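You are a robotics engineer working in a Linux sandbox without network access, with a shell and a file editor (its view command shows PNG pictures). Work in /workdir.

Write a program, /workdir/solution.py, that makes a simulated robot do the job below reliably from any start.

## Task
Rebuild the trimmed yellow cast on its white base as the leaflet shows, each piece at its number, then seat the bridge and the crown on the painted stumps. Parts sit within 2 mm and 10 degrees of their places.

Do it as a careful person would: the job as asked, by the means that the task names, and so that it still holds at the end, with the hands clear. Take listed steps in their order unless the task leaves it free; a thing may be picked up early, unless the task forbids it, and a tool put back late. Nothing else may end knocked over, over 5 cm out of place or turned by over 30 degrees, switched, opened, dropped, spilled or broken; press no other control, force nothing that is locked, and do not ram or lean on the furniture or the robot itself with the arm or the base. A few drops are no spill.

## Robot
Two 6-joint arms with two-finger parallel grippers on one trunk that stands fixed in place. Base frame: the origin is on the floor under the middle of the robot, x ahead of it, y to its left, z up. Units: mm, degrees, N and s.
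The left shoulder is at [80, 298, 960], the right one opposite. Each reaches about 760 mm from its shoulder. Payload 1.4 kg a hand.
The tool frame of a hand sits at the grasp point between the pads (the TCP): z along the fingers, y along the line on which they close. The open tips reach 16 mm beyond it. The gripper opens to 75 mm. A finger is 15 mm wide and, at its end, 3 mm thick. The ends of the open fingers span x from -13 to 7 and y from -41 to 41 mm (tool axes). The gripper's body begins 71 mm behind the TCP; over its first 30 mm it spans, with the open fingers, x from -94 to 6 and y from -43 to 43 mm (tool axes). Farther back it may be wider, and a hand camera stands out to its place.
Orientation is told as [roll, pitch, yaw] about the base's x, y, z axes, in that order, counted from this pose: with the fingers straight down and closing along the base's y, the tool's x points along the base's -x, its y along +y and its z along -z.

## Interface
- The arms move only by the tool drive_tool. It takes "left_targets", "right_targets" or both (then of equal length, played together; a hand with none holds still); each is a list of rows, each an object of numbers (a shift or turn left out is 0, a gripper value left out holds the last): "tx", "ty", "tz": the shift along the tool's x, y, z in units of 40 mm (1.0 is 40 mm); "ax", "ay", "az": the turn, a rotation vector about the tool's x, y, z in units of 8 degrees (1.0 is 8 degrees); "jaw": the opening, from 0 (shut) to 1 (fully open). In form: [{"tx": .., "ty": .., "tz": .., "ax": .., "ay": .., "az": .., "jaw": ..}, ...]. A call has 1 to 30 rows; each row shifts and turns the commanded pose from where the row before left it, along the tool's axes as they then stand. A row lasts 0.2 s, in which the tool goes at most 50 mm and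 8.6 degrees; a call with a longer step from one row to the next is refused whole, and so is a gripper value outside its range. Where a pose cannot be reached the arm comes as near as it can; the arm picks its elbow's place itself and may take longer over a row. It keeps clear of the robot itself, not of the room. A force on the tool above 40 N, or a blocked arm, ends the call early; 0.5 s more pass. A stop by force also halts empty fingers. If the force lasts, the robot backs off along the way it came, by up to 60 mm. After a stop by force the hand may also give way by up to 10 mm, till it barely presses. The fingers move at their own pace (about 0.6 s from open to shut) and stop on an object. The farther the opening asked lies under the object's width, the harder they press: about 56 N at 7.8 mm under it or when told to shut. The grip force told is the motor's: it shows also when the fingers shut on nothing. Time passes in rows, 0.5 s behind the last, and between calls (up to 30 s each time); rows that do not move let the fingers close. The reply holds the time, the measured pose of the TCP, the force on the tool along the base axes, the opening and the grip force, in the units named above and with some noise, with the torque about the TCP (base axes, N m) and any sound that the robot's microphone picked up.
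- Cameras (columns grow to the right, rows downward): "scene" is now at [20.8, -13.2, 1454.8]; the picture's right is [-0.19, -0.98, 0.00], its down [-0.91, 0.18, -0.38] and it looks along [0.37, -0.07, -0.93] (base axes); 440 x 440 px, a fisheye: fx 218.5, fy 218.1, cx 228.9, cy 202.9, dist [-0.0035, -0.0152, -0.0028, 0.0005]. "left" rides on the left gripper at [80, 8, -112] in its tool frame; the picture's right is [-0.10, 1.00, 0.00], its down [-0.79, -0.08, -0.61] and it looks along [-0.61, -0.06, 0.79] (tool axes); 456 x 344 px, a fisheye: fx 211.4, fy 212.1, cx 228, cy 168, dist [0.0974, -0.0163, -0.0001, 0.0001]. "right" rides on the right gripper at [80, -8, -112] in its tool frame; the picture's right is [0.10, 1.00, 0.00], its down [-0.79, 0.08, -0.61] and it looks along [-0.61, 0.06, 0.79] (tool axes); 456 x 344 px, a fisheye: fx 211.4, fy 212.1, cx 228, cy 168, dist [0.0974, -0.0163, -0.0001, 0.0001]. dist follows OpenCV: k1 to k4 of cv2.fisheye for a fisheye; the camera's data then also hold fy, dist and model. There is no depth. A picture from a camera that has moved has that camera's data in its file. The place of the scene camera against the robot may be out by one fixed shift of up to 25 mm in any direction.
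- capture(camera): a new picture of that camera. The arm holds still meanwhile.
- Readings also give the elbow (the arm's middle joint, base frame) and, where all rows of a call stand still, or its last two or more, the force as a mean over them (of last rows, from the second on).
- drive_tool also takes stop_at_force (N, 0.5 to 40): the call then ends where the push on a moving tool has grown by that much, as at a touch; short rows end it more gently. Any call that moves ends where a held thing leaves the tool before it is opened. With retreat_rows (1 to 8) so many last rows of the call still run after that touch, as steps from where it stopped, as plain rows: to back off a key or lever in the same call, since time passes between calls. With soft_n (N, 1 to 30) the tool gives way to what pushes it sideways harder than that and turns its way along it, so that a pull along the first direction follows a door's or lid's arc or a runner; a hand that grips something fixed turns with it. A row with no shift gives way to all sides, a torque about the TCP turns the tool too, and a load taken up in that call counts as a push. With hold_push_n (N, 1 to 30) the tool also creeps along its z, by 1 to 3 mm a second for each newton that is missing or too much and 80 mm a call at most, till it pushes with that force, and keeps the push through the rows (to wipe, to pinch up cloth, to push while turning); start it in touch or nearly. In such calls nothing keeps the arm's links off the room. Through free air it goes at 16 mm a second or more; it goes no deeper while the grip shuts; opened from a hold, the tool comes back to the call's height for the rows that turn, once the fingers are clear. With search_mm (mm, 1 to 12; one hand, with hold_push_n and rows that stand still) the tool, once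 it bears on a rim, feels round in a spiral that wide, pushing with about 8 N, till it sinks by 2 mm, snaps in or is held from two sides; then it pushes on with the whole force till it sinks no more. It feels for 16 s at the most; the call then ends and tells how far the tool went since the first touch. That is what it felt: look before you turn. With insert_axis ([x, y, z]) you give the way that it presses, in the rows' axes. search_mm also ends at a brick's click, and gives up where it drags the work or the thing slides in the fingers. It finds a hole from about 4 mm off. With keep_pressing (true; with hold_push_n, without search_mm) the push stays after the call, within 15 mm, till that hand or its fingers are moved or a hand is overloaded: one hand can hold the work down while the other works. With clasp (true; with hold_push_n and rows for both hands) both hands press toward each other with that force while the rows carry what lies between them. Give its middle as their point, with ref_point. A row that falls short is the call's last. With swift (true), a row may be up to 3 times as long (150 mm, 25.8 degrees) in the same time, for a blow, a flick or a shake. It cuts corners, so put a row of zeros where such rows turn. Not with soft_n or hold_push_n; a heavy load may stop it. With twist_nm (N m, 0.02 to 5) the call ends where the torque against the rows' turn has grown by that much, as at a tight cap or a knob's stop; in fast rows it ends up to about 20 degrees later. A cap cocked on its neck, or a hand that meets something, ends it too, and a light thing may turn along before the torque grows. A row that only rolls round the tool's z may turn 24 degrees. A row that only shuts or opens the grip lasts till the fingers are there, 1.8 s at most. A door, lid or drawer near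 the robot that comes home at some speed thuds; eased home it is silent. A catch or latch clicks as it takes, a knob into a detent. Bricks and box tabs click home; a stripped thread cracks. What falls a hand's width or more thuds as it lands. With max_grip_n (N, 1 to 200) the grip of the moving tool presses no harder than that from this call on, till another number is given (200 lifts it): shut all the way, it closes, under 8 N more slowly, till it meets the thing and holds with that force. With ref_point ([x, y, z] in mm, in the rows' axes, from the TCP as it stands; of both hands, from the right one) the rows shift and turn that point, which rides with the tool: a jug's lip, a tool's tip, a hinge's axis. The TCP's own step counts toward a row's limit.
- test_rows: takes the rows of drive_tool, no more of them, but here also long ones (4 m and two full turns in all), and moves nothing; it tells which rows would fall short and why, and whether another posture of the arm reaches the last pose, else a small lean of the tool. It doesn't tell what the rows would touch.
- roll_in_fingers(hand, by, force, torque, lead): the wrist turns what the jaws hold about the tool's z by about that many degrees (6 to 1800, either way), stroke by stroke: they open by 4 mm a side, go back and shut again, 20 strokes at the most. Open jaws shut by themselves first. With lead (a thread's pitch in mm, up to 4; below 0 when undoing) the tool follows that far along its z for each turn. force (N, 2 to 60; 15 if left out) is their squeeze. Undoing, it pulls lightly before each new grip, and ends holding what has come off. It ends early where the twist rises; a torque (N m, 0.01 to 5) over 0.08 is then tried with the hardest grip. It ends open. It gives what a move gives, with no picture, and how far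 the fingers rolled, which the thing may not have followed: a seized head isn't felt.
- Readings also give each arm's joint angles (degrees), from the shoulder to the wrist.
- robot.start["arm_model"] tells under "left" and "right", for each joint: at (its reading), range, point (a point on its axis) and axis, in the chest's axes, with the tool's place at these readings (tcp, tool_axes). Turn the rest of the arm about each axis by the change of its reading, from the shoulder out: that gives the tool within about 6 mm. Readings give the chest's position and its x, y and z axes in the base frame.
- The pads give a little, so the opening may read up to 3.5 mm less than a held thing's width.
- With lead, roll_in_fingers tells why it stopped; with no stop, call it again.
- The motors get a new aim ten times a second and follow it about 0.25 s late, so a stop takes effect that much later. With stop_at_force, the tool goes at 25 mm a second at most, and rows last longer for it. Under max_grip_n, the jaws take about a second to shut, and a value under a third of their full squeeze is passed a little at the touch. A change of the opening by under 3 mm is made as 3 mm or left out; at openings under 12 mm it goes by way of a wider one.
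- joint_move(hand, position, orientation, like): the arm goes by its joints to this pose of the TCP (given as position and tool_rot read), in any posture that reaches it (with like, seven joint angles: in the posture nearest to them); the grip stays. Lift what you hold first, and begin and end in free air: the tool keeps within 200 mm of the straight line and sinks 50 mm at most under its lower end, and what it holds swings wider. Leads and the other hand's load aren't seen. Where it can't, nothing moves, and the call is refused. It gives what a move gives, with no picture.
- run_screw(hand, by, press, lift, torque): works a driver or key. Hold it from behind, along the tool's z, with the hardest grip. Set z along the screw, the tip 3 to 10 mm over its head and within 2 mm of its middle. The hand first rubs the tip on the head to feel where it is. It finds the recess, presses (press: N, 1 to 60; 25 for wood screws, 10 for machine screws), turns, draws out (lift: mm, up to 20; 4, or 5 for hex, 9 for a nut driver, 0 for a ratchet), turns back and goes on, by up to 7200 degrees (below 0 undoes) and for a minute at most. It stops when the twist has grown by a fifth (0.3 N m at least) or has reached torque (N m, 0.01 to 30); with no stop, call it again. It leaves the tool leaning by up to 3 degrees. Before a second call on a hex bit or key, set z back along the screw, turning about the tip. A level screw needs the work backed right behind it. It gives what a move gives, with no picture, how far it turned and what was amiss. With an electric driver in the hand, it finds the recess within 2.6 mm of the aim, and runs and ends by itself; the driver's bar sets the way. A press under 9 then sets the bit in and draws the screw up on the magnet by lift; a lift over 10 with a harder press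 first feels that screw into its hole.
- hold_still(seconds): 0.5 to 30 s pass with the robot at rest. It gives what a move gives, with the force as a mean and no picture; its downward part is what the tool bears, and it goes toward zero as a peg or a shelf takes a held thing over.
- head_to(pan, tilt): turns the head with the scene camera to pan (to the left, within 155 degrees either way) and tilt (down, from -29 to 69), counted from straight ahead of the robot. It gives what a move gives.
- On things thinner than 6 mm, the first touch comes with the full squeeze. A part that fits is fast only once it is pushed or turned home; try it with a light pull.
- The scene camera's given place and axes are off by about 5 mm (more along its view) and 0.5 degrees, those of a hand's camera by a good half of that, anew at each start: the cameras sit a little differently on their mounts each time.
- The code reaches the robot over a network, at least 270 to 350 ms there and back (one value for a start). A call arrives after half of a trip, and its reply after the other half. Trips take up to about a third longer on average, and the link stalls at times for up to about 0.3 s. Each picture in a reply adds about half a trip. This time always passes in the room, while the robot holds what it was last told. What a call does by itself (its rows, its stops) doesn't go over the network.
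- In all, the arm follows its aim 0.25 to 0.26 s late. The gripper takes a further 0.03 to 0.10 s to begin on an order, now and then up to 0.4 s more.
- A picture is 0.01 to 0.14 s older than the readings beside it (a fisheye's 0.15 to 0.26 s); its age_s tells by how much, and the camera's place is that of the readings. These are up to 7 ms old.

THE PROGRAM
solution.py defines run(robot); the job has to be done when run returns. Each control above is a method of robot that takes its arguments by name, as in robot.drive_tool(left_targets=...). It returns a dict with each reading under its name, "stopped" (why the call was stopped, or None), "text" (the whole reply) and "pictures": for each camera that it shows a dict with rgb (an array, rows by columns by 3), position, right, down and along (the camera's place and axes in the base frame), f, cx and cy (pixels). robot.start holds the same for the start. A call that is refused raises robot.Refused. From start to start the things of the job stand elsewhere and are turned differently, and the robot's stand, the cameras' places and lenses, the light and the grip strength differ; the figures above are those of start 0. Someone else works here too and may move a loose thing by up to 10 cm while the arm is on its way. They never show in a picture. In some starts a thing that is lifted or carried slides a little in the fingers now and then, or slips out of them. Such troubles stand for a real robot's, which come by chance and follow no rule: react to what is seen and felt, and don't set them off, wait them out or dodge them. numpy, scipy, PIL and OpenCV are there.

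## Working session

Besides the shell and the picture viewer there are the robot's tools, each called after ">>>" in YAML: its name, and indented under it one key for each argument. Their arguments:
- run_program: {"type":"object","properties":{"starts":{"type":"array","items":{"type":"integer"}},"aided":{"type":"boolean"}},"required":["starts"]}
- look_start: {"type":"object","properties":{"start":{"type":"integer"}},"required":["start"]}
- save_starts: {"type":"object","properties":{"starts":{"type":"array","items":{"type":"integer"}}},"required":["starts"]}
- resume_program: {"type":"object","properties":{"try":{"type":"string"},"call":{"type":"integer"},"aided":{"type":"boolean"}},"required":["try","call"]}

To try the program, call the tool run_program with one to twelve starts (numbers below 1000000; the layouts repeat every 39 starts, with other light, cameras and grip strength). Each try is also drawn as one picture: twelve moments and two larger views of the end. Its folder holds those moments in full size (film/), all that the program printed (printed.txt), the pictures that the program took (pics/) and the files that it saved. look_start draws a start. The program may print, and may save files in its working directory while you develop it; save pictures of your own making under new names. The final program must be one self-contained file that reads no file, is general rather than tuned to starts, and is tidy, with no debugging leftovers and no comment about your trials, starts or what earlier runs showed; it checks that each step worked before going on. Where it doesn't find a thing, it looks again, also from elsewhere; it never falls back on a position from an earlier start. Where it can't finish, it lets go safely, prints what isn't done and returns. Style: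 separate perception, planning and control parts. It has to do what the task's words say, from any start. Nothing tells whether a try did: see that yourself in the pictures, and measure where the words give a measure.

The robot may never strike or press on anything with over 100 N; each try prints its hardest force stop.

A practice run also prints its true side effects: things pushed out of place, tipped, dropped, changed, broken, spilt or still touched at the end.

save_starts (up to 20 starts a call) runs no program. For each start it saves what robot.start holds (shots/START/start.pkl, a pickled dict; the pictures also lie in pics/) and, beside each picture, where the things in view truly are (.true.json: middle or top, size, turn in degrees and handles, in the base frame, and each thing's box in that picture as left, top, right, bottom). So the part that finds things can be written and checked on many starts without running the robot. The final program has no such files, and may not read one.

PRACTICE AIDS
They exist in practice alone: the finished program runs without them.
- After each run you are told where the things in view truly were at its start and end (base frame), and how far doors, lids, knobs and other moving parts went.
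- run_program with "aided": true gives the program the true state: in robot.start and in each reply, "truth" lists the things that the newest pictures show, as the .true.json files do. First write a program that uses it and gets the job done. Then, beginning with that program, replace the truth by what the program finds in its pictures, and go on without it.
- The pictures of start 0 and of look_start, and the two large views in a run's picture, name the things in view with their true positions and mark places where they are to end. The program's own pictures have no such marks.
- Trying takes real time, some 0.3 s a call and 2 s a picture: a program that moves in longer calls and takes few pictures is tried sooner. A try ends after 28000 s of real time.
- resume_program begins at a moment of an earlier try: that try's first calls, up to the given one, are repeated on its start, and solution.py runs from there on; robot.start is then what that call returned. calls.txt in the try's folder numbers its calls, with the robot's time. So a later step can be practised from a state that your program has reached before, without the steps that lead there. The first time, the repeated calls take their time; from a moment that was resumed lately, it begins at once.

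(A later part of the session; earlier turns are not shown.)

```bash
cd /workdir && cat src/45_survey.py | sed -n 130,281p; cat dev/harness.py dev/exp_run.py dev/env.py dev/t_false.py dev/t_held.py dev/tr.py dev/sv.py
```

```text
def colour_map(picture, material):
    """How far each pixel looks like a part of that material, its painted stump included."""
    return np.max([picture.map_of(colour) for colour in (ALIKE[material] if material == "yellow" else [material])], 0)


class Patch:
    """What a view shows of a material around a point, squared to the line of sight, to match outlines with."""

    STEP, HALF = 0.7, 36

    def __init__(self, view, material, point, reach):
        self.eye, self.point, self.margin = view.camera[:3, 3], point, int(reach / self.STEP)
        self.distance, along = np.linalg.norm(point - self.eye), unit(point - self.eye)
        across = unit(np.cross(along, view.camera[:3, 1]))
        self.axes = np.array([across, np.cross(along, across), along])
        cells = np.arange(-self.HALF - self.margin, self.HALF + self.margin + 1) * self.STEP
        points = point + np.dstack(np.meshgrid(cells, cells)) @ self.axes[:2]
        pixels = view.picture.pixels(apply(inverse(view.camera), points))
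        depth, known, _ = (a.reshape(pixels.shape[:2]) for a in view.meets(view.others, pixels.reshape(-1, 2)))
        telling = view.picture.covers(pixels) & (depth > self.distance - 8) & ~np.isin(known, ALIKE[material])
        telling &= view.gloom(view.picture.sample(pixels)) < 0.5
        colour = view.picture.sample(pixels, colour_map(view.picture, material))
        self.gains = np.float32(np.clip(4 * (colour - 0.35), -1, 1) * telling)
        self.penalty = 0.15 * ((np.mgrid[-self.margin:self.margin + 1, -self.margin:self.margin + 1] * self.STEP) ** 2).sum(0)

    def match(self, lumps):
        """The area (square mm) that convex lumps explain where they fit best, and the shift to there."""
        middle, mask = middle_of(np.vstack(lumps)), np.zeros((2 * self.HALF + 1,) * 2, np.uint8)
        aside = (self.point - middle) @ self.axes[:2].T @ self.axes[:2]
        for points in lumps:
            local = (points + aside - self.eye) @ self.axes.T
            cells = local[:, :2] / local[:, 2:] * self.distance / self.STEP + self.HALF
            cv2.fillConvexPoly(mask, cv2.convexHull(np.int32(16 * cells)), 1, shift=4)
        scores = cv2.matchTemplate(self.gains, np.float32(mask), cv2.TM_CCORR) * self.STEP ** 2 - self.penalty
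        row, column = np.unravel_index(scores.argmax(), scores.shape)
        move = (np.array([column, row]) - self.margin) * self.STEP @ self.axes[:2]
        return scores[row, column], aside + move * ((middle - self.eye) @ self.axes[2]) / self.distance


def number_contrast(view, pose, side):
    """How much darker than its face the number's place shows on the outer (-1) or inner (1) face, or None."""
    normal = side * pose[:3, 1]
    if normal @ unit(view.camera[:3, 3] - pose[:3, 3]) < 0.4:
        return None
    points = apply(inverse(view.camera) @ pose @ shift(0, 7 * side, 5) @ turn("x", 90), level_grid((0, 0), (1.8, 2.7), 0.3, 0))
    red = view.picture.sample(view.picture.pixels(points))[..., 0]
    return 1 - np.percentile(red, 12) / max(np.percentile(red, 88), 1)


def agreement(part, fit, views):
    """How well a fitted part explains the views: by its edges, its area, its stump's colour and its number."""
    overlaps, stump, numbers = [], [], []
    for view, pose in zip(views, fit.poses):
        corners = view.picture.pixels(apply(inverse(view.camera) @ pose, part.hull))
        grid = np.moveaxis(np.mgrid[tuple(slice(int(low) - 8, int(high) + 9) for low, high in zip(corners.min(0), corners.max(0)))], 0, -1)
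        _, material, index = (a.reshape(grid.shape[:2]) for a in view.meets([(part.shape, pose)] + view.others, grid.reshape(-1, 2)))
        drawn = (index >= 0) & view.picture.covers(grid)
        near = (cv2.dilate(np.uint8(drawn), disc(8)) > 0) & (drawn | ~np.isin(material, ALIKE[part.material])) & view.picture.covers(grid)
        seen = near & (view.picture.sample(grid, colour_map(view.picture, part.material)) > 0.35)
        drawn &= seen | (view.gloom(view.picture.sample(grid)) < 0.5)
        overlaps.append((drawn & seen).sum() / ((drawn | seen).sum() + 1))
        for colour in ("red", "green", "blue"):
            painted = (seen if part in PIECES else drawn) & (view.picture.sample(grid, view.picture.map_of(colour)) > 0.4)
            due = drawn & (material == colour)
            stump.append([(painted & due).sum(), (painted | due).sum()])
        if part in PIECES:
            contrasts = [(side, number_contrast(view, pose, side)) for side in (-1, 1)]
            numbers += [-side * np.clip(contrast - 0.2, -0.15, 0.15) for side, contrast in contrasts if contrast is not None]
    matched, due = np.sum(stump + [[10, 10]], 0)
    return np.mean(overlaps) + 0.5 * fit.support + 0.3 * (matched / due - 1) + np.sum(numbers) / max(1, len(numbers))


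@dataclass
class Find:
    """A part as it was found, in a rack or not, with the height of the surface that bears it, if one does."""
    part: Part
    pose: np.ndarray
    racked: bool = False
    floor: float = BENCH
    score: float = 0.0

    @property
    def middle(self):
        return apply(self.pose, self.part.middle)

    def lumps(self):
        """The convex lumps of it that can show."""
        return [apply(self.pose, points) for points in self.part.shape.parts if not self.racked or points[:, 2].min() > -1]

    def seen_in(self, view):
        """That view, with the rack as one more body that hides things."""
        return replace(view, others=view.others + [(self.part.rack, self.pose)] * self.racked)

    def moved_to(self, pose, score=0.0):
        """The find at a fitted pose, put back on what bears it."""
        if self.racked or (self.floor is not None and lean(self.pose) < 1):
            pose = shift(*pose[:2, 3], self.pose[2, 3]) @ turn("z", heading(pose))
        elif self.floor is not None:
            rest = max(self.part.rests, key=lambda rest: rest[2, :3] @ pose[2, :3])
            if self.part in PIECES and rest[2, :3] @ pose[2, :3] > np.cos(np.radians(10)):
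                pose = turned_to(pose, turn("z", heading(pose @ inverse(rest))) @ rest, self.part.middle)
            pose = shift(0, 0, self.floor - apply(pose, self.part.hull)[:, 2].min()) @ pose
        return Find(self.part, pose, self.racked, self.floor, score)

    def raised(self, rise):
        return Find(self.part, shift(0, 0, rise) @ self.pose, self.racked, self.floor + rise, self.score)


def level_shift(views, point, moves, damping):
    """The level shift of a point that agrees best with those that the views show across their lines of sight."""
    sights = [unit(point - view.camera[:3, 3]) for view in views]
    rows = np.vstack([(np.eye(3) - np.outer(sight, sight))[:, :2] for sight in sights])
    return np.r_[np.linalg.solve(rows.T @ rows + damping * np.eye(2), rows.T @ np.concatenate(moves)), 0]


def refit(guess, views, patches, across, up, tilt, yaw):
    """Fits a find anew, from where its outline matches the views' colours; it may be off by those spreads."""
    moves = np.array([patch.match(guess.lumps())[1] for patch in patches])
    step = level_shift(views, guess.middle, moves, (up ** 2 + 0.5) / across ** 2)
    start = guess.moved_to(shift(*step) @ guess.pose)
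    sights = unit([start.middle - view.camera[:3, 3] for view in views])
    rest = moves - step - ((moves - step) * sights).sum(1, keepdims=True) * sights
    views = [start.seen_in(view) for view in views]
    prior = information((across, across, up), (tilt, tilt, yaw))
    fit = fit_shape(guess.part.shape, start.pose, prior, views, (4, 3, 2), guess.pose, rest)
    discord = np.mean([np.sum((pose - fit.pose)[:3, 3] ** 2) for pose in fit.poses])
    return guess.moved_to(fit.pose, agreement(guess.part, fit, views) - 0.003 * discord), fit


def identify(parts, views, point, racked, floor, yaws):
    """Which of the parts, all of one material, lies at a point and how: the likely finds, the best first."""
    patches = [Patch(view, parts[0].material, point, 13) for view in views]
    guesses = []
    for part in parts:
        for rest in [shift(0, 0, part.racked - RACK_TOP - part.foot) @ part.upright] if racked else part.rests:
            finds = [Find(part, shift(*point[:2], floor) @ turn("z", yaw) @ rest, racked, floor) for yaw in yaws]
            area = np.array([sum(patch.match(find.lumps())[0] for patch in patches) for find in finds])
            best = (area >= np.maximum(np.roll(area, 1), np.roll(area, -1))) | (len(yaws) < 8)
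            guesses += [(area[k], finds[k]) for k in np.flatnonzero(best & (area > 15 * len(views)))]
    guesses = sorted(guesses, key=lambda item: -item[0])[:8 + 2 * len(parts)]
    tilt, yaw = (2, 4) if parts[0] in PIECES else (8, 1)
    finds = [refit(guess, views, patches, 7, 1.0, tilt if lean(guess.pose) > 1 else 0.4, yaw if len(yaws) < 8 else 15)[0]
             for _, guess in guesses]
    return sorted(finds, key=lambda find: -find.score)


def lies_otherwise(find, view):
    """Whether a view is explained much better by another way of lying than the find's."""
    rivals = [] if find.racked else identify([find.part], [view], find.middle, False, find.floor, range(0, 360, 15))
    return any(rival.score > find.score + 0.08 and abs(rival.pose[2, :3] @ find.pose[2, :3]) < 0.7 for rival in rivals)


import pickle, sys, types, base64, zlib, time, traceback
np.set_printoptions(suppress=True, precision=2, linewidth=200)
PROXY=None; LOG=[]
def get_proxy(): return PROXY
class Proxy:
    def __init__(self, robot):
        global PROXY
        self.r=robot; self.n=0; self.start=robot.start; self.Refused=robot.Refused; PROXY=self; self.last=robot.start
        m=types.ModuleType(__name__); m.__dict__.update(globals()); sys.modules[__name__]=m
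    def __reduce__(self): return (get_proxy,())
    def __getattr__(self,name):
        if name.startswith('__'): raise AttributeError(name)
        def call(**k):
            self.n+=1; self.last=getattr(self.r,name)(**k); return self.last
        return call
def checkpoint(name,*state):
    pickle.dump((PROXY.n,pickle.dumps(state)),open('ck_%s.pkl'%name,'wb')); say('CK',name)
def restore():
    n,s=pickle.loads(zlib.decompress(base64.b64decode(CK))); PROXY.n=n; return pickle.loads(s)
def note(**k): LOG.append(dict(k,call=PROXY.n))
def save_log(): pickle.dump(LOG,open('log.pkl','wb'))
def snap(arm,**k):
    p=arm.look(); note(kind='pic',hand=arm.hand,camera=p.camera,joints=p.joints,tool=arm.tool,opening=arm.opening,**k); return p
def _by_name(name): return [p for p in PARTS if p.name==name][0]
Part.__reduce__=lambda self:(_by_name,(self.name,))

def fmt(c): return (np.asarray(c)*[1,1,1,57.3,57.3,57.3]).round(1)
def say(*a): open('say.txt','a').write(' '.join([str(PROXY.n)]+[re.sub(r' +',' ',str(x)).replace('[ ','[').replace(' ]',']') for x in a])+'\n')
import re
def shot(arm,view,what,parts,**k):
    p=view.picture; note(kind='shot',what=what,hand=arm.hand,rgb=cv2.imencode('.png',np.uint8(np.clip(p.rgb,0,255)))[1],camera=view.camera,opening=arm.opening,tool=arm.tool,joints=arm.joints,parts=parts,focal=p.focal,centre=p.centre,dist=p.distortion,truth=PROXY.last.get('truth'),**k)
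TROUBLES=[]
def budget():
    TROUBLES.append(1)
    if len(TROUBLES)>=LIMIT: raise RuntimeError('too many troubles')
LIMIT=14
def run(robot):
    robot=Proxy(robot); t0=time.process_time()
    try:
        if CK: w,=restore()
        else:
            w=Job(robot); w.get_ready(); checkpoint('0',w)
            say([(p.name[:3],round(float(f.score),1),round(lean(f.pose)),'R'*int(f.racked)) for p,f in w.room.loose.items() if f.score<1.05 or lean(f.pose)>1], len(w.room.loose))
        if BRIDGE not in w.room.seated: w.assemble(PIECES)
        w.assemble(PARTS)
        w.leave(); print('DONE')
    except Exception: print(traceback.format_exc()[-500:])
    finally: save_log(); say('cpu',round(time.process_time()-t0),'t',robot.last.get('time'))
import glob,pickle,json,sys,time
for _f in sorted(glob.glob('/workdir/src/*.py')): exec(compile(open(_f).read(),_f,'exec'))
np.set_printoptions(suppress=True,precision=2,linewidth=200)
def loadpic(f,white=(1,1,1)):
    d=json.load(open(f[:-4]+'.json')); d['rgb']=cv2.imread(f)[...,::-1]
    return Picture(d,white)
def things(s):
    th={}
    for c in ['scene','left','right']:
        for t in json.load(open(f'/workdir/shots/{s}/pics/000_{c}.true.json'))['things']: th[t['name']]=t
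    return th
def draw(view,bodies,size=360,half=None,rot=True,text='',ticks=True,centre=None):
    pic=view.picture
    uv=pic.pixels(apply(inverse(view.camera)@bodies[0][1],bodies[0][0].corners))
    c=(uv.min(0)+uv.max(0))/2 if centre is None else np.array(centre,float); half=half or max(14,np.ptp(uv,axis=0).max()*0.62); k=size/2/half; sg=-1 if rot else 1
    g=(np.arange(size)-size/2+.5)/k*sg
    im=pic.sample(np.stack(np.meshgrid(g+c[0],g+c[1]),-1),interpolation=cv2.INTER_CUBIC)
    im=np.clip(im*235/max(1,np.percentile(im,99.5)),0,255).astype(np.uint8)[...,::-1].copy()
    to=lambda p:tuple(np.int32(((p-c)*k*sg+size/2-.5)*16))
    for sh,T in bodies:
        e=Edges(view,sh,T,2)
        if not len(e.index): continue
        gap,sure,tot=e.misses(T,0.8)
        for p,n,gp,t,f in zip(e.pixels,e.normal,gap,tot,e.faint):
            col=(255,0,255) if t<0.2 else (255,200,0) if f else (0,0,255)
            cv2.circle(im,to(p),14,col,-1,cv2.LINE_AA,4)
            if t>0.2 and ticks: cv2.line(im,to(p),to(p+n*gp*3),(0,255,0),1,cv2.LINE_AA,4)
    cv2.putText(im,text,(3,13),0,.42,(0,255,255),1,cv2.LINE_AA)
    return im
def sheet(ims,cols,out='/workdir/dev/a.png'):
    ims=list(ims)
    while len(ims)%cols: ims.append(np.zeros_like(ims[0]))
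    cv2.imwrite(out,np.vstack([np.hstack(ims[i:i+cols]) for i in range(0,len(ims),cols)]))
sys.modules['<run_path>']=sys.modules['__main__']
def get_proxy(): return None
def loadck(f): return pickle.loads(pickle.load(open(f,'rb'))[1])
def loadlog(d):
    L=pickle.load(open(d+'/log.pkl','rb'))
    for e in L:
        if e.get('kind')=='pic':
            fs=sorted(glob.glob(d+'/pics/*_%s.png'%e['hand'])); e['dir']=d
    return L
def logpic(e):
    d=json.load(open('/workdir/shots/0/pics/000_left.json')); d['rgb']=e['rgb']; p=Picture(d); p.camera=e['camera']; p.joints=e['joints']; p.opening=e['opening']; return p
def whole(p,scale=1):
    return cv2.resize(np.uint8(np.clip(p.rgb,0,255))[::-1,::-1,::-1],None,fx=scale,fy=scale,interpolation=cv2.INTER_AREA)

def note(**k): pass
def _by_name(name): return [p for p in PARTS if p.name==name][0]
def say(*a): pass
def shot(*a,**k): pass
def fmt(c): return (np.asarray(c)*[1,1,1,57.3,57.3,57.3]).round(1)
def budget(): pass
exec(open('/workdir/dev/zv.py').read().split("if sys.argv[0].endswith('zv")[0])
cases=eval(sys.argv[1]); top=[];mid=[];bot=[]
for s,c in cases:
    L=pickle.load(open('runs/%s/log.pkl'%s,'rb')); S=[e for e in L if e['kind']=='shot']
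    k=[i for i,e in enumerate(S) if e['call']==c][0]; e=S[k]; h=[x for x in L if x['kind']=='held' and x['call']==c][0]
    print(s,c,'steady %.2f %.2f'%h['steady'][:2],fmt(h['steady'][2]),'free %.2f'%h['free'][0],fmt(h['free'][1]))
    e0=dict(e,parts=[(e['parts'][0][0],e['tool']@e['held'])])
    top.append(tile(S[k-1],300,34)); mid.append(raw(e0,300,34)); bot.append(tile(e0,300,34))
sheet(top+mid+bot,len(top))
exec(open('/workdir/dev/sv.py').read().split("if sys.argv[0]")[0])
import re
for d in sorted(glob.glob('runs/%s*'%sys.argv[1])):
    L=pickle.load(open(d+'/log.pkl','rb')); print(d); prev=None; row=''
    for e in L:
        if e['kind']!='shot' or not e['parts']: continue
        p,T=e['parts'][0]; t=[t for t in e['truth'] or [] if t['name'].endswith(p.name)]
        if e['what']=='held' and t:
            if prev['what']!='held':
                tp=[t for t in prev['truth'] if t['name'].endswith(p.name)][0]
                if row: print(re.sub(' +',' ',row))
                row='%d %-5s'%(e['call'],p.name[:5]); last=None
                # true place in the tool, before and after the pick
                a=apply(inverse(prev['tool']),tp['centre']); b=apply(inverse(e['tool']),t[0]['centre'])
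                row+=' pick moved %s tilt %d>%d seen %s |'%((b-a).round(0),tp['tilt'],t[0]['tilt'],fmt(e['d'])[[0,2,4]]); n=0
            elif n<3:
                n+=1; row+=' t%d/%d'%(round(lean(T)),t[0]['tilt'])
        prev=e
    print(re.sub(' +',' ',row))
exec(open('/workdir/dev/sv.py').read())
def true_pose(e,part):
    t=[t for t in e['truth'] or [] if t['name'].endswith(part.name)]
    return t[0] if t else None
def table(d,lo=0,hi=1e9,what=None):
  for e in shots(d,lo,hi,what):
    if not e['parts']: continue
    p,T=e['parts'][0]; t=true_pose(e,p); b=[x for x in e['truth'] or [] if 'cast base' in x['name']]
    row='%d %s %-6s'%(e['call'],e['what'],p.name[:6])
    if e.get('cast') is not None and b and t:
        B=shift(*b[0]['centre'][:2],794)@turn('z',b[0]['yaw'])
        row+=' est %s true %s base err %s'%((apply(inverse(e['cast']@p.seat)@T,p.middle)-p.middle).round(1),(apply(inverse(B@p.seat),t['centre'])-p.middle).round(1),fmt(change_between(B,e['cast'])))
    elif t: row+=' err %s'%(apply(T,p.middle)-t['centre']).round(1)
    print(re.sub(' +',' ',row),'tilt',round(lean(T)),t and t['tilt'],'%.2f'%e.get('score',e.get('support')))
import re
if sys.argv[0].endswith('tr.py'):
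    a=sys.argv; table(glob.glob('/workdir/runs/%s*'%a[1])[0],float(a[2]),float(a[3]),a[4].split(',') if len(a)>4 else None)
exec(open('/workdir/dev/env.py').read())
def logview(e):
    d=json.load(open('/workdir/shots/0/pics/000_left.json')); d['rgb']=cv2.imdecode(e['rgb'],1); p=Picture(d)
    p.focal,p.centre,p.distortion,p.camera,p.joints,p.opening=e['focal'],e['centre'],e['dist'],e['camera'],e['joints'],e['opening']
    return View(p,p.camera,[(fingers(e['opening']),e['tool'])])
def shots(d,lo=0,hi=1e9,what=None):
    return [e for e in pickle.load(open(d+'/log.pkl','rb')) if e['kind']=='shot' and lo<=e['call']<=hi and (what is None or e['what'] in what)]
def tile(e,size=300,half=50):
    v=logview(e); bodies=[(p.shape,T) for p,T in e['parts']]
    if e.get('cast') is not None: bodies.append((cast_shape(tuple(e['seated'])),e['cast']))
    c=v.picture.project(apply(e['parts'][0][1],e['parts'][0][0].middle)) if e['parts'] else None
    own=v.others; ims=None
    v.others=own+bodies[1:]+bodies[:1]
    return draw(v,bodies+own,size,half if c is not None else None,text='%d %s %s'%(e['call'],e['what'],' '.join('%.2f'%e[k] for k in('score','support') if k in e)),ticks=False,centre=c)
if sys.argv[0].endswith('sv.py'):
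    d=glob.glob('/workdir/runs/%s*'%sys.argv[1])[0]; a=sys.argv[2:]
    E=shots(d,float(a[0]) if a else 0,float(a[1]) if len(a)>1 else 1e9,a[2].split(',') if len(a)>2 and a[2]!='-' else None)
    n=int(a[3]) if len(a)>3 else 15
    E=[E[k] for k in np.unique(np.linspace(0,len(E)-1,n).round().astype(int))]
    sheet([tile(e,half=float(a[4]) if len(a)>4 else 50) for e in E],min(5,len(E)))
```

```bash
cd /workdir && cat src/50_room.py; cat runs/036_start0/say.txt | cut -c1-260
```

```text
# ======================================================================================
# Planning: what stands in the way.
# ======================================================================================

def box_surface(low, high, spacing):
    """Points all over the faces of a box."""
    axes = [np.linspace(a, b, max(2, int(np.ceil((b - a) / spacing)) + 1)) for a, b in zip(low, high)]
    points = np.array(list(itertools.product(*axes)))
    return points[(np.isclose(points, low) | np.isclose(points, high)).any(1)]


HAND_BODY = np.vstack([box_surface((-94, -45, -88), (6, 45, -71), 18), box_surface((-94, -60, -130), (6, 60, -101), 30),
                       box_surface((-84, -40, -270), (-4, 40, -160), 45),
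                       box_surface((62, -24, -132), (100, 24, -94), 16), box_surface((20, -12, -150), (50, 12, -125), 30)])
HAND_CORNERS = HAND_BODY[ConvexHull(HAND_BODY).vertices]


def finger_points(opening):
    """Points on the fingers, close together near the tips."""
    z = np.array([16, 13, 10, 6, 1, -5, -12, -21, -32, -45, -58.0])
    cuts = np.array(FINGER_CUTS)[::-1]
    back, inner, outer = (np.interp(z, cuts[:, 0], cuts[:, k]) for k in (1, 2, 3))
    x = np.linspace(back, FINGER_FRONT + 0.5, 6)
    return np.vstack([np.stack(np.broadcast_arrays(x, side * (opening / 2 + y), z), -1).reshape(-1, 3)
                      for side in (-1, 1) for y in (inner, outer)])


def carried(poses, points):
    """Points of the tool at each of a stack of tool poses."""
    return points @ np.swapaxes(poses[..., :3, :3], -1, -2) + poses[..., None, :3, 3]


class Room:
    """The bench, the leaflet with the wall behind it, the base, the parts, the other clutter and the robot's trunk."""

    def __init__(self):
        self.leaflet, self.leaflet_doubt = None, 40.0
        self.base = None
        self.loose, self.last_seen = {}, {}
        self.seated = []
        self.survey = Survey()
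        self.heights = self.wide_heights = np.full(GRID.shape[:2], CLUTTER)
        self.open_bench = np.zeros(GRID.shape[:2], bool)

    def lose(self, part, point):
        """Notes that a part is no longer known to lie anywhere, and where it last was."""
        self.loose.pop(part, None)
        self.last_seen[part] = point

    def map_heights(self, unknown=()):
        """Takes over the survey's heights, less the known parts; the unknown spots count as tall."""
        heights, racks = self.survey.heights(), self.survey.racks()
        self.open_bench = self.survey.bench()
        for find in self.loose.values():
            outline = cv2.convexHull(np.c_[cell_of(apply(find.pose, find.part.hull))][:, ::-1].astype(np.int32))
            under = cv2.dilate(cv2.fillConvexPoly(np.zeros(heights.shape, np.uint8), outline, 1), disc(2)) > 0
            self.survey.cleared[under] = np.where(racks[under] | find.racked, RACK_TOP, 0)
        heights = np.minimum(heights, self.survey.cleared)
        self.open_bench |= self.survey.cleared == 0
        for spot in unknown:
            under = np.linalg.norm(GRID[..., :2] - spot[:2], axis=2) < 20
            heights[under] = np.maximum(heights[under], 36)
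            self.open_bench &= ~under
        heights[self.from_base(GRID) < 3] = 0
        heights[self.from_leaflet(GRID + [0, 0, 10]) + self.leaflet_doubt < 3] = 0
        heights = ndimage.grey_opening(np.float32(heights), 2)
        self.heights, self.wide_heights = cv2.dilate(heights, disc(1)), cv2.dilate(heights, disc(5))

    def bodies(self, ignore=None):
        """The shapes and poses of the parts, but for one."""
        return ([(find.part.shape, find.pose) for find in self.loose.values() if find.part is not ignore]
                + [(part.shape, self.base @ part.seat) for part in self.seated if part is not ignore])

    def from_leaflet(self, points):
        x, y, z = np.moveaxis(apply(inverse(self.leaflet), points), -1, 0)
        slope = np.radians(LEAFLET_LEAN)
        face = (z - 7.5) * np.sin(slope) - y * np.cos(slope)
        board = np.maximum.reduce([np.abs(x) - LEAFLET_WIDTH / 2, face, -y - 3, z - 7.5 - LEAFLET_LENGTH * np.cos(slope)])
        return np.minimum(board, LEAFLET_DEPTH - 20 - y) - self.leaflet_doubt

    def from_base(self, points):
        x, y, z = np.moveaxis(apply(inverse(self.base), points), -1, 0)
        return np.maximum(np.hypot(x, y) - 52, z)

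    @staticmethod
    def from_trunk(points):
        return np.maximum(points[..., 0] - 165, points[..., 2] - 920)

    def distances(self, points, ignore=None, wide=False):
        """About how far each point is from everything but the ignored part."""
        heights = self.wide_heights if wide else self.heights
        distance = np.minimum.reduce([points[..., 2] - BENCH - heights[cell_of(points)],
                                      self.from_leaflet(points), self.from_base(points), self.from_trunk(points)])
        low = points[..., 2] < BENCH + BASE_HEIGHT + 45
        points, nearest = points[low], distance[low]
        for shape, pose in self.bodies(ignore):
            near = ((points - pose[:3, 3]) ** 2).sum(-1) < 48 ** 2
            if near.any():
                local = apply(inverse(pose), points[near])
                inside = [(local @ planes[:, :3].T + planes[:, 3]).max(1) for planes in shape.planes]
                nearest[near] = np.minimum(nearest[near], np.min(inside, 0))
        distance[low] = nearest
        return distance

    def clearance(self, poses, opening, ignore=None, load=None):
        """For tool poses: the room left to the hand's body, and to its fingers and their load."""
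        fingers = finger_points(opening) if load is None else np.vstack([finger_points(opening), load])
        return [self.distances(carried(poses, points), ignore, wide).min(-1) for points, wide in ((HAND_BODY, True), (fingers, False))]
104 via ready
118 CK 0
118 [('mol', 1.3, 90, ''), ('red', 1.0, 0, ''), ('cro', 0.9, 0, 'R'), ('bri', 1.0, 0, 'R')] 9
140 pick red die left tilt 0 off 1.0 tries 3 [-1. 0.3 0.6] w 9.8 8.8 sc 1.15
204 out  [-0.7 -2.5 3.7] P[-0.8 -2.3 3.1] P[-0.6 -2.3 3.1] [-0.6 -2.6 4.2] P[-0.6 -2.6 3.4] P[-0.6 -2.7 3.5] [-0.5 -2.3 3.2] [-0.6 -2.2 3.1] [-0.3 -2.2 3.1] [-0. -2.1 2.9] [-0.2 -2.1 2.9] [-0.4 -2.2 3.1] [-0.2 -2.2 3.1] [-0.3 -2.2 3.] [-0.4 -2.2 3.1] [-0.4 -2.
204
213 put 0 1 [-1.9 0.5 3. -0. 0.1 0.] 0.8
229 pick red die left tilt 0 off 0.9 tries 0 [0.5 0.1 0.7] w 14.0 13.2 sc 1.14
247 in  [0. -1. 6.2] P[0.6 -0.7 2.] P[0.6 -0.8 1.9] aim [-0.1 -0.1 9.8] h 1.7 [-0.6 0.4 -1.7]
253 check [-0.2 -0. -0.4 -0.6] 1.32
253 CK 1
270 pick gap piece left tilt 0 off 1.0 tries 3 [0.6 1. -1.] w 14.0 13.2 sc 1.37
294 in  [2. -3.5 11.8] [-0.7 0.1 9.1] P[-0.8 0.2 8.6] P[-1. 0.3 8.1] P[-0.6 0.5 1.8] aim [-0.9 0.1 11.2] h 0.2 [-0.7 1. -3.8]
300 check [-0.1 1.2 0.3 0.1] 1.48
300 CK 2
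313 pick blue die left tilt 0 off 1.0 tries 1 [0.2 0.9 -0.4] w 14.0 13.2 sc 1.36
334 in  [3.1 -2.8 10.5] [-0.3 -0.5 4.9] P[0.8 -0.4 1.9] P[0.5 -0.4 1.9] aim [0.3 -0.1 10.3] h 1.3 [-1. -0.2 -0.7]
340 check [0.1 0.3 0.1 0.9] 1.05
340 CK 3
351 pick short front piece left tilt 0 off 1.4 tries 0 [0.6 0.5 0.8] w 15.3 14.8 sc 1.25
371 in  [3.3 -3.5 11.5] [-1. -0.9 6.5] P[-0.8 -0.5 2.1] P[-0.6 -1. 1.6] aim [-0.7 -0.1 11.1] h 0.2 [-1.7 0.7 -1.4]
377 check [0.2 0.5 0.1 -0.2] 1.46
377 CK 4
391 pick long front piece right tilt -22 off 2.5 tries 1 [1.3 0.7 -0.8] w 15.0 14.1 sc 1.32
413 in  [2.5 -5.1 10.4] [-1.1 -0.7 3.9] P[-0.7 -0.4 0.8] P[-0.4 -0.3 0.2] aim [-0.5 -0.1 10.3] h -0.2 [0.6 0.6 -0.3]
419 check [-0.1 1.2 0.4 0.4] 1.51
419 CK 5
431 pick green die left tilt 7 off 3.1 tries 0 [-0.9 -0. 0.7] w 14.0 13.2 sc 1.31
455 in  [1.7 -3.7 10.3] [-0.6 -0.2 7.8] P[-0.1 -0.6 3.3] P[0.2 -0.8 1.5] P[0.1 -0.6 0.5] aim [0.1 -0.1 10.2] h 0.1 [0.3 0.8 -0.6]
462 check [0.2 -0.1 0.2 0.2] 1.35
462 CK 6
475 pick molar piece right tilt 0 off 1.4 tries 1 [0.8 0. -0.2] w 14.0 13.2 sc 1.10
485 put 90 1 [2.6 3.5 2.1 0.1 -0.2 0.4] 0.2
504 pick molar piece right tilt 37 off 2.0 tries 0 [-0.2 1.2 0.1] w 14.0 13.0 sc 1.13
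514 put 0 1 [1.2 0.7 3.3 0.3 -0.4 -0.] -0.6
535 pick molar piece left tilt 0 off 3.6 tries 2 [0.7 -0.1 -0.] w 14.0 13.2 sc 1.22
557 in  [2.6 -2.6 11.7] [0.1 0.6 7.3] P[0.3 0.2 5.6] P[0.1 -0. 4.8] P[0.3 0.2 4.4] aim [0.9 -0.1 11.2] h 3.1 [-0.8 2.6 0.1]
564 check [-0.3 -0.2 0.2 0.7] 1.52
564 CK 7
592 pick bridge left tilt 7 off 2.7 tries 5 [0.6 1.4 -1.3] w 10.4 9.7 sc 1.04
612 in  [-0.3 -3.3 6.3] [-0.2 -1.1 2.5] P[-0.3 -0.1 0.6] P[-0.4 -0. 0.9] aim [-0.7 0.1 5.8] h 0.1 [-0.1 0. 0.5]
618 check [0.3 -0.2 0.6 0.2] 1.17
618 CK 8
645
654
687 pick crown left tilt -30 off 1.6 tries 2 [-0. 0.4 -0.3] w 10.3 8.8 sc 0.87
690 slid [-0.9 -0.1 1. 1.2 12.3 -1.6]
705 in  [0.4 -2.1 4.7] [-1.6 0.8 0.9] P[-1.7 0.6 0.8] P[-2.2 0.5 0.7] aim [-0.7 0.1 4.6] h 0.3 [1.8 1. -1.8]
712 check [0.2 -0.3 -0.1 0.] 1.3
712 CK 9
714 review bridg -0.0 0.78
716 check [-0. 0.2 0.7 -0.6] 1.04
721 cpu 230 t 1642.0
```

```bash
cd /workdir && for s in 2 5 6; do echo == $s; cat runs/036_start$s/say.txt | grep -v "CK\|check" | cut -c1-150; grep Trouble runs/036_start$s/printed.txt | cut -c9-70 | tr '\n' ';'; done
```

```text
== 2
107 [('mol', 1.3, 90, '')] 9
126 pick red die left tilt 0 off 0.3 tries 4 [0.1 0.4 0.5] w 9.8 8.9 sc 1.31
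142 in  [0.3 -1.5 6.9] P[-0.4 -1.5 1.1] P[-0.1 -1.5 1.2] aim [0.1 0.1 9.8] h 0.6 [-1.6 0. -6.3]
159 pick gap piece left tilt 7 off 3.2 tries 0 [-0.2 -0.1 -0.3] w 14.0 13.2 sc 1.38
179 in  [3.1 -2.3 10.7] [0.1 -0.3 8.2] P[-0.2 0.2 6.9] P[-0.4 0.2 1.9] P[-0.1 0.2 1.2] aim [-0.3 0.1 10.5] h 0.5 [0.3 0.4 1.2]
198 pick blue die left tilt -22 off 1.9 tries 1 [0. 0.2 -0.] w 14.0 12.9 sc 1.27
216 in  [3. -2.9 10.2] [-1.6 -1. 7.7] P[-0.8 -0.3 0.5] P[-1.1 -0.3 0.5] aim [-0.3 0.1 10.1] h 0.1 [-0.3 0.6 0.7]
230 pick short front piece left tilt -7 off None tries 0 [0.4 0.4 -0.4] w 15.5 14.9 sc 1.29
248 in  [2. -4.9 11.1] [-0.6 -1.1 5.6] P[-0.4 -0.6 0.9] P[-0.2 -0.5 0.5] aim [-0.9 0.1 10.7] h -0.1 [-0.4 0.1 -2.1]
266 pick long front piece right tilt -7 off 0.8 tries 0 [-1. 0.4 1.2] w 14.9 15.2 sc 1.35
284 in  [2.6 -4.6 10.9] [-0.6 -0.6 4.1] P[-0.2 -0.5 1.1] P[0.1 -0.3 0.7] aim [-0.7 -0.1 10.6] h 0.0 [-0.1 0.4 -0.]
302 pick green die left tilt 0 off 1.4 tries 0 [-0.9 -0.9 -0.5] w 14.0 12.9 sc 1.25
320 in  [2.4 -3.9 11.1] [-0.9 -0.1 3.7] P[-1.1 -0.1 1.4] P[-1. -0. 1.3] aim [-0.5 0.1 10.8] h 0.2 [1.5 1. -2.2]
341 pick molar piece left tilt -7 off 2.0 tries 1 [0. 0.6 -0.3] w 14.0 13.2 sc 1.33
351 put 90 1 [-0.8 1.6 4.8 0.2 0. 0.] -0.6
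368 pick molar piece right tilt 37 off 2.5 tries 0 [-1.1 0.7 -0.5] w 14.0 12.9 sc 1.17
371 slid [-6. 1.1 9.8 0.8 -0.5 3.5]
422 out  [8.1 -3.4 16.8] [4.6 -1.3 13.1] [3.9 -1.3 13.9] [-1.5 -1.8 16.3] [-1. -0.2 16.3] [-1.7 -1. 16.6] [-1.9 0. 16.6] [-2. 0.2 16.5] [-1.9 0. 16.5]
422
431 put 0 1 [1.8 0.8 1. 0.1 -0.4 0.1] -0.3
436
465 pick molar piece right tilt -45 off 2.8 tries 0 [1. -0. 0.2] w 14.0 13.2 sc 1.20
475 put 0 1 [5.6 2. 7. 0.2 0. -0.5] 0.3
480
511 pick molar piece right tilt 0 off 2.9 tries 1 [0.4 -1.1 0.1] w 14.0 13.2 sc 1.21
521 put 90 1 [0.7 -0.2 2.3 -0.1 0.2 0.1] -0.1
531
556
587 pick molar piece right tilt -45 off 2.8 tries 0 [0.3 -0.8 0.6] w 14.0 12.9 sc 1.37
597 put 0 1 [2.1 0.1 4.6 -0.1 -0.2 0.3] -0.3
616 pick molar piece left tilt 0 off 3.8 tries 1 [-0.1 1.1 0.] w 14.0 13.2 sc 1.29
642 in  [2.7 -4.2 11.9] [1.7 -1.9 11.3] [1.3 1.3 11.2] [-0.5 1.6 7.] P[0.4 0.8 3.7] P[0.4 1.1 2.8] P[0.4 1. 1.9] aim [0.9 -0.1 11.4] h 0.3 [2.7 1. -2.
653 review long  -0.6 0.79
669 pick bridge left tilt 0 off 0.9 tries 0 [0.1 -0.5 0.8] w 10.3 9.6 sc 1.01
689 in  [-0.2 -1.8 6.8] [0.2 -0.1 6.7] [-1.9 0.3 2.5] P[-1.7 0.4 2.8] P[-2.3 -0.3 2.3] aim [-1.3 0.3 6.6] h 0.2 [0.5 -0.4 -0.9]
715 pick crown right tilt -15 off 2.1 tries 4 [-0.2 0.5 1.3] w 10.3 8.9 sc 0.91
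718 slid [-1.6 0.2 4.7 0.3 7.5 -0.4]
723 slid [1.2 0.9 4.8 2.9 4.2 -1.3]
733 slid [-3.9 -0.2 -0.9 -0.3 -14.4 2.9]
778 slid [-0.3 -0.7 -1.2 0. -1.1 -2.5]
789 slid [-1.9 0.2 -3.3 0.8 0.5 -1.7]
796 slid [0.6 0.3 2.3 0.6 0.9 -1.8]
809 slid [2.6 -0.2 0.3 -0.2 14.2 0.1]
829 out  [-4.4 -2.2 -1.3] P[-1.2 -4.1 -0.6] P[0. -6.5 -4.] P[-0.7 -7.2 -4.3] [4.7 0.9 -1.7] P[3.1 -0.5 -2.9] P[2.8 0.4 -2.8] [1.8 0.2 0.5] [2.8 0.9 -0
829
838 put 0 1 [0.8 0.7 0.2 0.2 -0.3 -0.1] 0.3
847
853
870
883
908 pick crown right tilt 27 off 2.3 tries 1 [-0.1 0.5 0.6] w 9.8 8.2 sc 1.22
914 slid [-0.5 -1.4 0.6 -2. 2.9 3.7]
919 put 180 2 [1.1 -0.7 5. -0.1 0.1 -0.5] 0.2
927
942 pick crown right tilt 30 off 2.5 tries 1 [0.8 0.1 -0.] w 10.3 8.9 sc 1.27
952 put 110 1 [4.2 2.2 3.5 0.1 -0.1 -0.2] -0.1
957
986
1006
1006 cpu 357 t None
 the molar piece does not go in; the molar piece is not where it was; the molar piece is not where it was; the molar piece is not where it was; the molar piece is not where it was; the crown does not go in; the crown has been moved; the crown is not where it was; no grip takes the crown to its seat; no grip takes the crown to its seat; the crown has been moved; the crown is not where it was; the crown is not where it was; the crown is not where it was;== 5
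91 via ready
110 [('mol', 1.4, 90, '')] 9
123 pick red die left tilt 15 off 2.2 tries 1 [0. -0.6 -0.5] w 9.8 8.5 sc 1.22
143 in  [-1.2 -3.8 11.1] [0.3 0.1 10.8] [0.1 -0.5 7.1] P[0. -0.7 2.2] P[-0.1 -0.9 2.3] aim [-0.3 -0.5 10.9] h 1.2 [2.7 0.2 -0.8]
160 pick gap piece left tilt 0 off -0.3 tries 0 [-1.4 -1.3 -0.8] w 14.0 13.2 sc 1.36
180 in  [2.6 -3.2 11.3] [2.3 -1.3 11.] [0.6 -0.2 7.4] P[0.9 -0.1 4.3] P[1.1 -0.2 4.1] aim [0.7 -0.1 11.] h 2.9 [1.2 -0. -0.9]
191
228 pick blue die left tilt -22 off -0.0 tries 4 [0.5 -0.3 -1.2] w 14.0 13.3 sc 1.31
238 put 0 1 [0.5 0.1 0.1 0. -0.1 0.4] -0.6
243
262
275
287
311 pick blue die left tilt 7 off 0.2 tries 0 [0.1 0.1 0.3] w 14.0 13.0 sc 1.06
322 put 90 1 [-0.7 -0.1 0.2 -0.1 -0. -0.3] 0.0
330
371
396 pick blue die left tilt 37 off 0.1 tries 6 [0.7 0.3 -1.8] w 14.0 13.0 sc 1.05
407 put 0 1 [3.6 0.7 0.8 0.1 0.1 0.2] -0.8
421 pick blue die left tilt 0 off None tries 0 [-0.6 -0.5 -0.3] w 14.0 13.3 sc 0.92
456 in  [3.4 -3.2 8.9] [-0.4 0.6 7.8] [-0.7 1.3 4.4] P[-0.8 1.1 4.2] P[-0.5 0.9 4.4] [-0.2 0.4 7.6] [-0.9 1.3 7.3] [1.1 0.1 3.6] P[0.6 0.4 3.] P[0.6 0
475 pick short front piece left tilt 0 off 0.5 tries 1 [0.1 -0.6 -0.1] w 15.3 14.8 sc 1.30
486 put 2 2 [-0.6 -1.3 3.7 0.1 0.2 -0.1] 0.3
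503 pick short front piece left tilt 0 off 2.9 tries 0 [-0.4 0.1 0.] w 16.0 15.5 sc 1.29
521 in  [3. -3.8 11.3] [0.9 -0.7 5.8] P[0.7 -0.4 1.9] P[0.6 -0.2 1.6] aim [0.7 -0.1 10.9] h 0.4 [2.2 0.8 -0.4]
536
563
595 pick long front piece right tilt -7 off -0.9 tries 1 [0.4 0.1 -0.1] w 16.6 15.8 sc 1.31
606 put 2 2 [0.4 1. 3.7 0. -0. -0.1] -0.9
625 pick long front piece left tilt 0 off 2.9 tries 1 [0.3 0.5 -0.3] w 15.5 14.6 sc 1.31
643 in  [2.4 -4.4 11.2] [0.3 -0.7 5.7] P[0.1 -0.6 1.7] P[0. -0.6 1.9] aim [-0.5 0.1 10.9] h 1.0 [-0.1 0.1 -0.1]
662 pick green die left tilt 0 off 1.5 tries 1 [0.3 0.2 0.6] w 10.7 9.9 sc 1.24
673 put 0 2 [2.4 -1.8 3.9 -0.2 -0.2 0.2] -0.5
689 pick green die left tilt 0 off 2.1 tries 0 [-0.3 0.4 0.3] w 14.0 13.2 sc 1.24
707 in  [3.4 -3.7 10.5] [-0.4 -0.2 4.2] P[-0.4 -0.5 0.7] P[-0.2 -0.4 0.6] aim [-0.3 0.1 10.3] h 0.2 [0.2 0.7 0.5]
716
747 pick molar piece left tilt -45 off 2.5 tries 1 [0. 0.4 0.1] w 14.0 13.2 sc 1.32
758 put 0 1 [0.8 0.3 0. 0.3 -0.2 -0.3] -0.2
772 pick molar piece left tilt 0 off None tries 0 [1. 0. -0.7] w 14.0 13.2 sc 1.24
790 in  [2.1 -3.6 9.5] [0.1 -0.2 2.4] P[0.2 -0.2 -0.2] P[0.1 -0.5 -0.4] aim [0.1 -0.1 9.4] h 0.1 [1.3 1.2 1.7]
819 pick bridge left tilt 0 off -0.1 tries 3 [0.8 0.6 0.4] w 10.3 9.7 sc 1.11
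830 put 0 2 [-1.7 0.4 -0. 0. 0.2 0.] 0.6
847 pick bridge left tilt 0 off -1.4 tries 0 [0.3 -0.9 0.3] w 10.3 9.9 sc 1.23
865 in  [1.2 -2.8 4.7] [0.2 -0. 1.] P[0.2 -0.1 1.] P[0.2 -0.1 1.1] aim [0.1 -0.1 4.6] h 1.0 [0.4 -0.2 3.9]
891 pick crown left tilt -22 off None tries 4 [-0.1 -0.3 0.] w 10.3 8.8 sc 0.87
894 slid [-5.4 -0.4 -2.9 -1. -29. 2.7]
941 out  [-0.6 -0.5 3.7] [-0.3 0.1 4.] [-0.3 -0.3 3.6] [-0.2 -0.7 3.6] [0.7 0.5 4.3] [-0. -0.7 4.] [-0.3 -0. 3.6] [0.2 -0.4 4.] [0.1 -0.3 4.] [-0.1 -0
941
943
1005 out  [0.1 -2.5 8.4] [-0.2 0.2 3.7] P[-0.3 0.5 3.2] P[-0.3 0.2 3.1] [0.4 0.3 3.7] [-0.1 -0.6 3.3] [-0.3 0. 3.4] [-0. -0.4 3.3] [1.6 -0.3 5.] [1.6 
1005
1007
1007 cpu 305 t 2308.5
 the blue die is not where it was; the blue die is not where it was; no grip takes the blue die to its seat; no grip takes the blue die to its seat; no grip takes the blue die to its seat; the blue die is not where it was; the fingers do not get to the blue die; the long front piece is not where it was; the long front piece is not where it was; the molar piece is not where it was; the crown does not go in; no grip takes the crown to its seat; the crown does not go in; no grip takes the crown to its seat;== 6
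111 [('mol', 1.3, 90, ''), ('cro', 1.0, 0, 'R'), ('bri', 1.0, 0, 'R')] 9
130 pick red die left tilt 0 off 1.8 tries 2 [-0.4 1. 0.8] w 9.8 9.0 sc 1.31
146 in  [0.1 -1.2 3.9] P[-0.2 -1. 1.3] P[-0. -1.2 1.4] aim [0.1 0.1 9.8] h 0.9 [0.6 0.3 -1.2]
167 pick gap piece left tilt 0 off 0.3 tries 2 [0.2 1.5 0.1] w 14.0 13.2 sc 1.26
170 slid [-1.7 0.3 -2.7 -2.3 0.2 1.]
217 out  [2.3 0.9 11.4] [-0.5 1.2 12.2] [-0.6 0.9 11.6] [-0.5 1.6 12.] [-0.7 1. 12.1] [-0.7 0.8 11.8] [-0.6 0.8 11.5] [-0.9 1. 12.2] [-1.5 1.3 12.6] [
217
229 put 0 3 [1.1 -0.4 0.6 0. -0.1 -0.5] 0.4
234
257
271
295
342 pick gap piece left tilt 23 off 3.0 tries 2 [-0.2 0. 0.] w 14.0 15.6 sc 1.04
342
364 pick gap piece right tilt 7 off -1.5 tries 3 [-2.4 -0.4 -0.5] w 11.2 10.3 sc 1.27
374 put 180 1 [0.1 -1.1 4.3 -0.5 0.1 0.4] -0.1
401
438
461
477 pick gap piece right tilt -45 off 0.6 tries 0 [1. -0.1 0.3] w 10.5 9.2 sc 1.10
488 put 90 1 [5.3 0.3 9.8 0.1 0. -0.4] -0.0
493
526 pick gap piece right tilt 0 off 0.9 tries 2 [0.1 -1.3 0.2] w 14.0 13.0 sc 1.35
536 put 90 1 [-2.3 -1.2 2.3 -0.1 0.1 0.2] 0.5
555 pick gap piece left tilt -45 off 2.9 tries 1 [-0.5 -0.6 -0.5] w 14.0 13.2 sc 1.17
558 slid [1.2 -0.2 2.2 -0.4 11.5 -0.1]
569 slid [2. 0.2 -2.3 -0.1 11.2 -1.8]
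612 out  [3.9 -4.1 7.] [-2.1 1.3 9.7] [-0. 0.7 10.1] [3. 1. 7.5] P[3. 0.8 7.3] P[3.1 0.8 7.3] [3. 0.7 7.1] [3. 0.9 6.9] [3. 0.9 7.4] [3.1 0.8 7.1] [3.
612
621 put 0 1 [-0.4 0.5 1.5 0.2 0. -0.2] 0.3
626
655 pick gap piece left tilt 0 off 1.9 tries 0 [-0.8 -1. 0.5] w 14.0 13.2 sc 1.25
670 put 90 5 [-0.7 -0. 1.9 0.1 0.2 0.8] -1.8
686 pick gap piece left tilt -45 off 2.8 tries 0 [0.4 0. -0.8] w 14.0 13.2 sc 1.10
689 slid [3.7 -0.3 -0.7 0.9 -11.4 -1.1]
696 put 90 1 [1.7 -1.1 0.1 -0. -0.2 0.1] -0.0
705
737 pick gap piece left tilt -45 off None tries 3 [-0.3 0.2 -1.] w 14.0 13.2 sc 1.17
759 in  [3.6 -4.7 7.5] [0.3 2.4 7.4] [-0. 1.5 7.4] [-0.4 -0.8 1.9] P[-0.5 -0.5 0.8] P[-0.5 -0.7 0.8] aim [-0.5 -0.1 7.5] h 3.1 [1.2 2. -0.3]
765
765 cpu 240 t None
 the gap piece does not go in; the gap piece is not where it was; no grip takes the gap piece to its seat; no grip takes the gap piece to its seat; the gap piece is not where it was; the fingers do not hold the gap piece as meant; the gap piece is not where it was; the fingers do not get to the gap piece; the fingers do not get to the gap piece; the gap piece is not where it was; the gap piece does not go in; the gap piece is not where it was; the gap piece is not where it was; no grip takes the blue die to its seat;
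```

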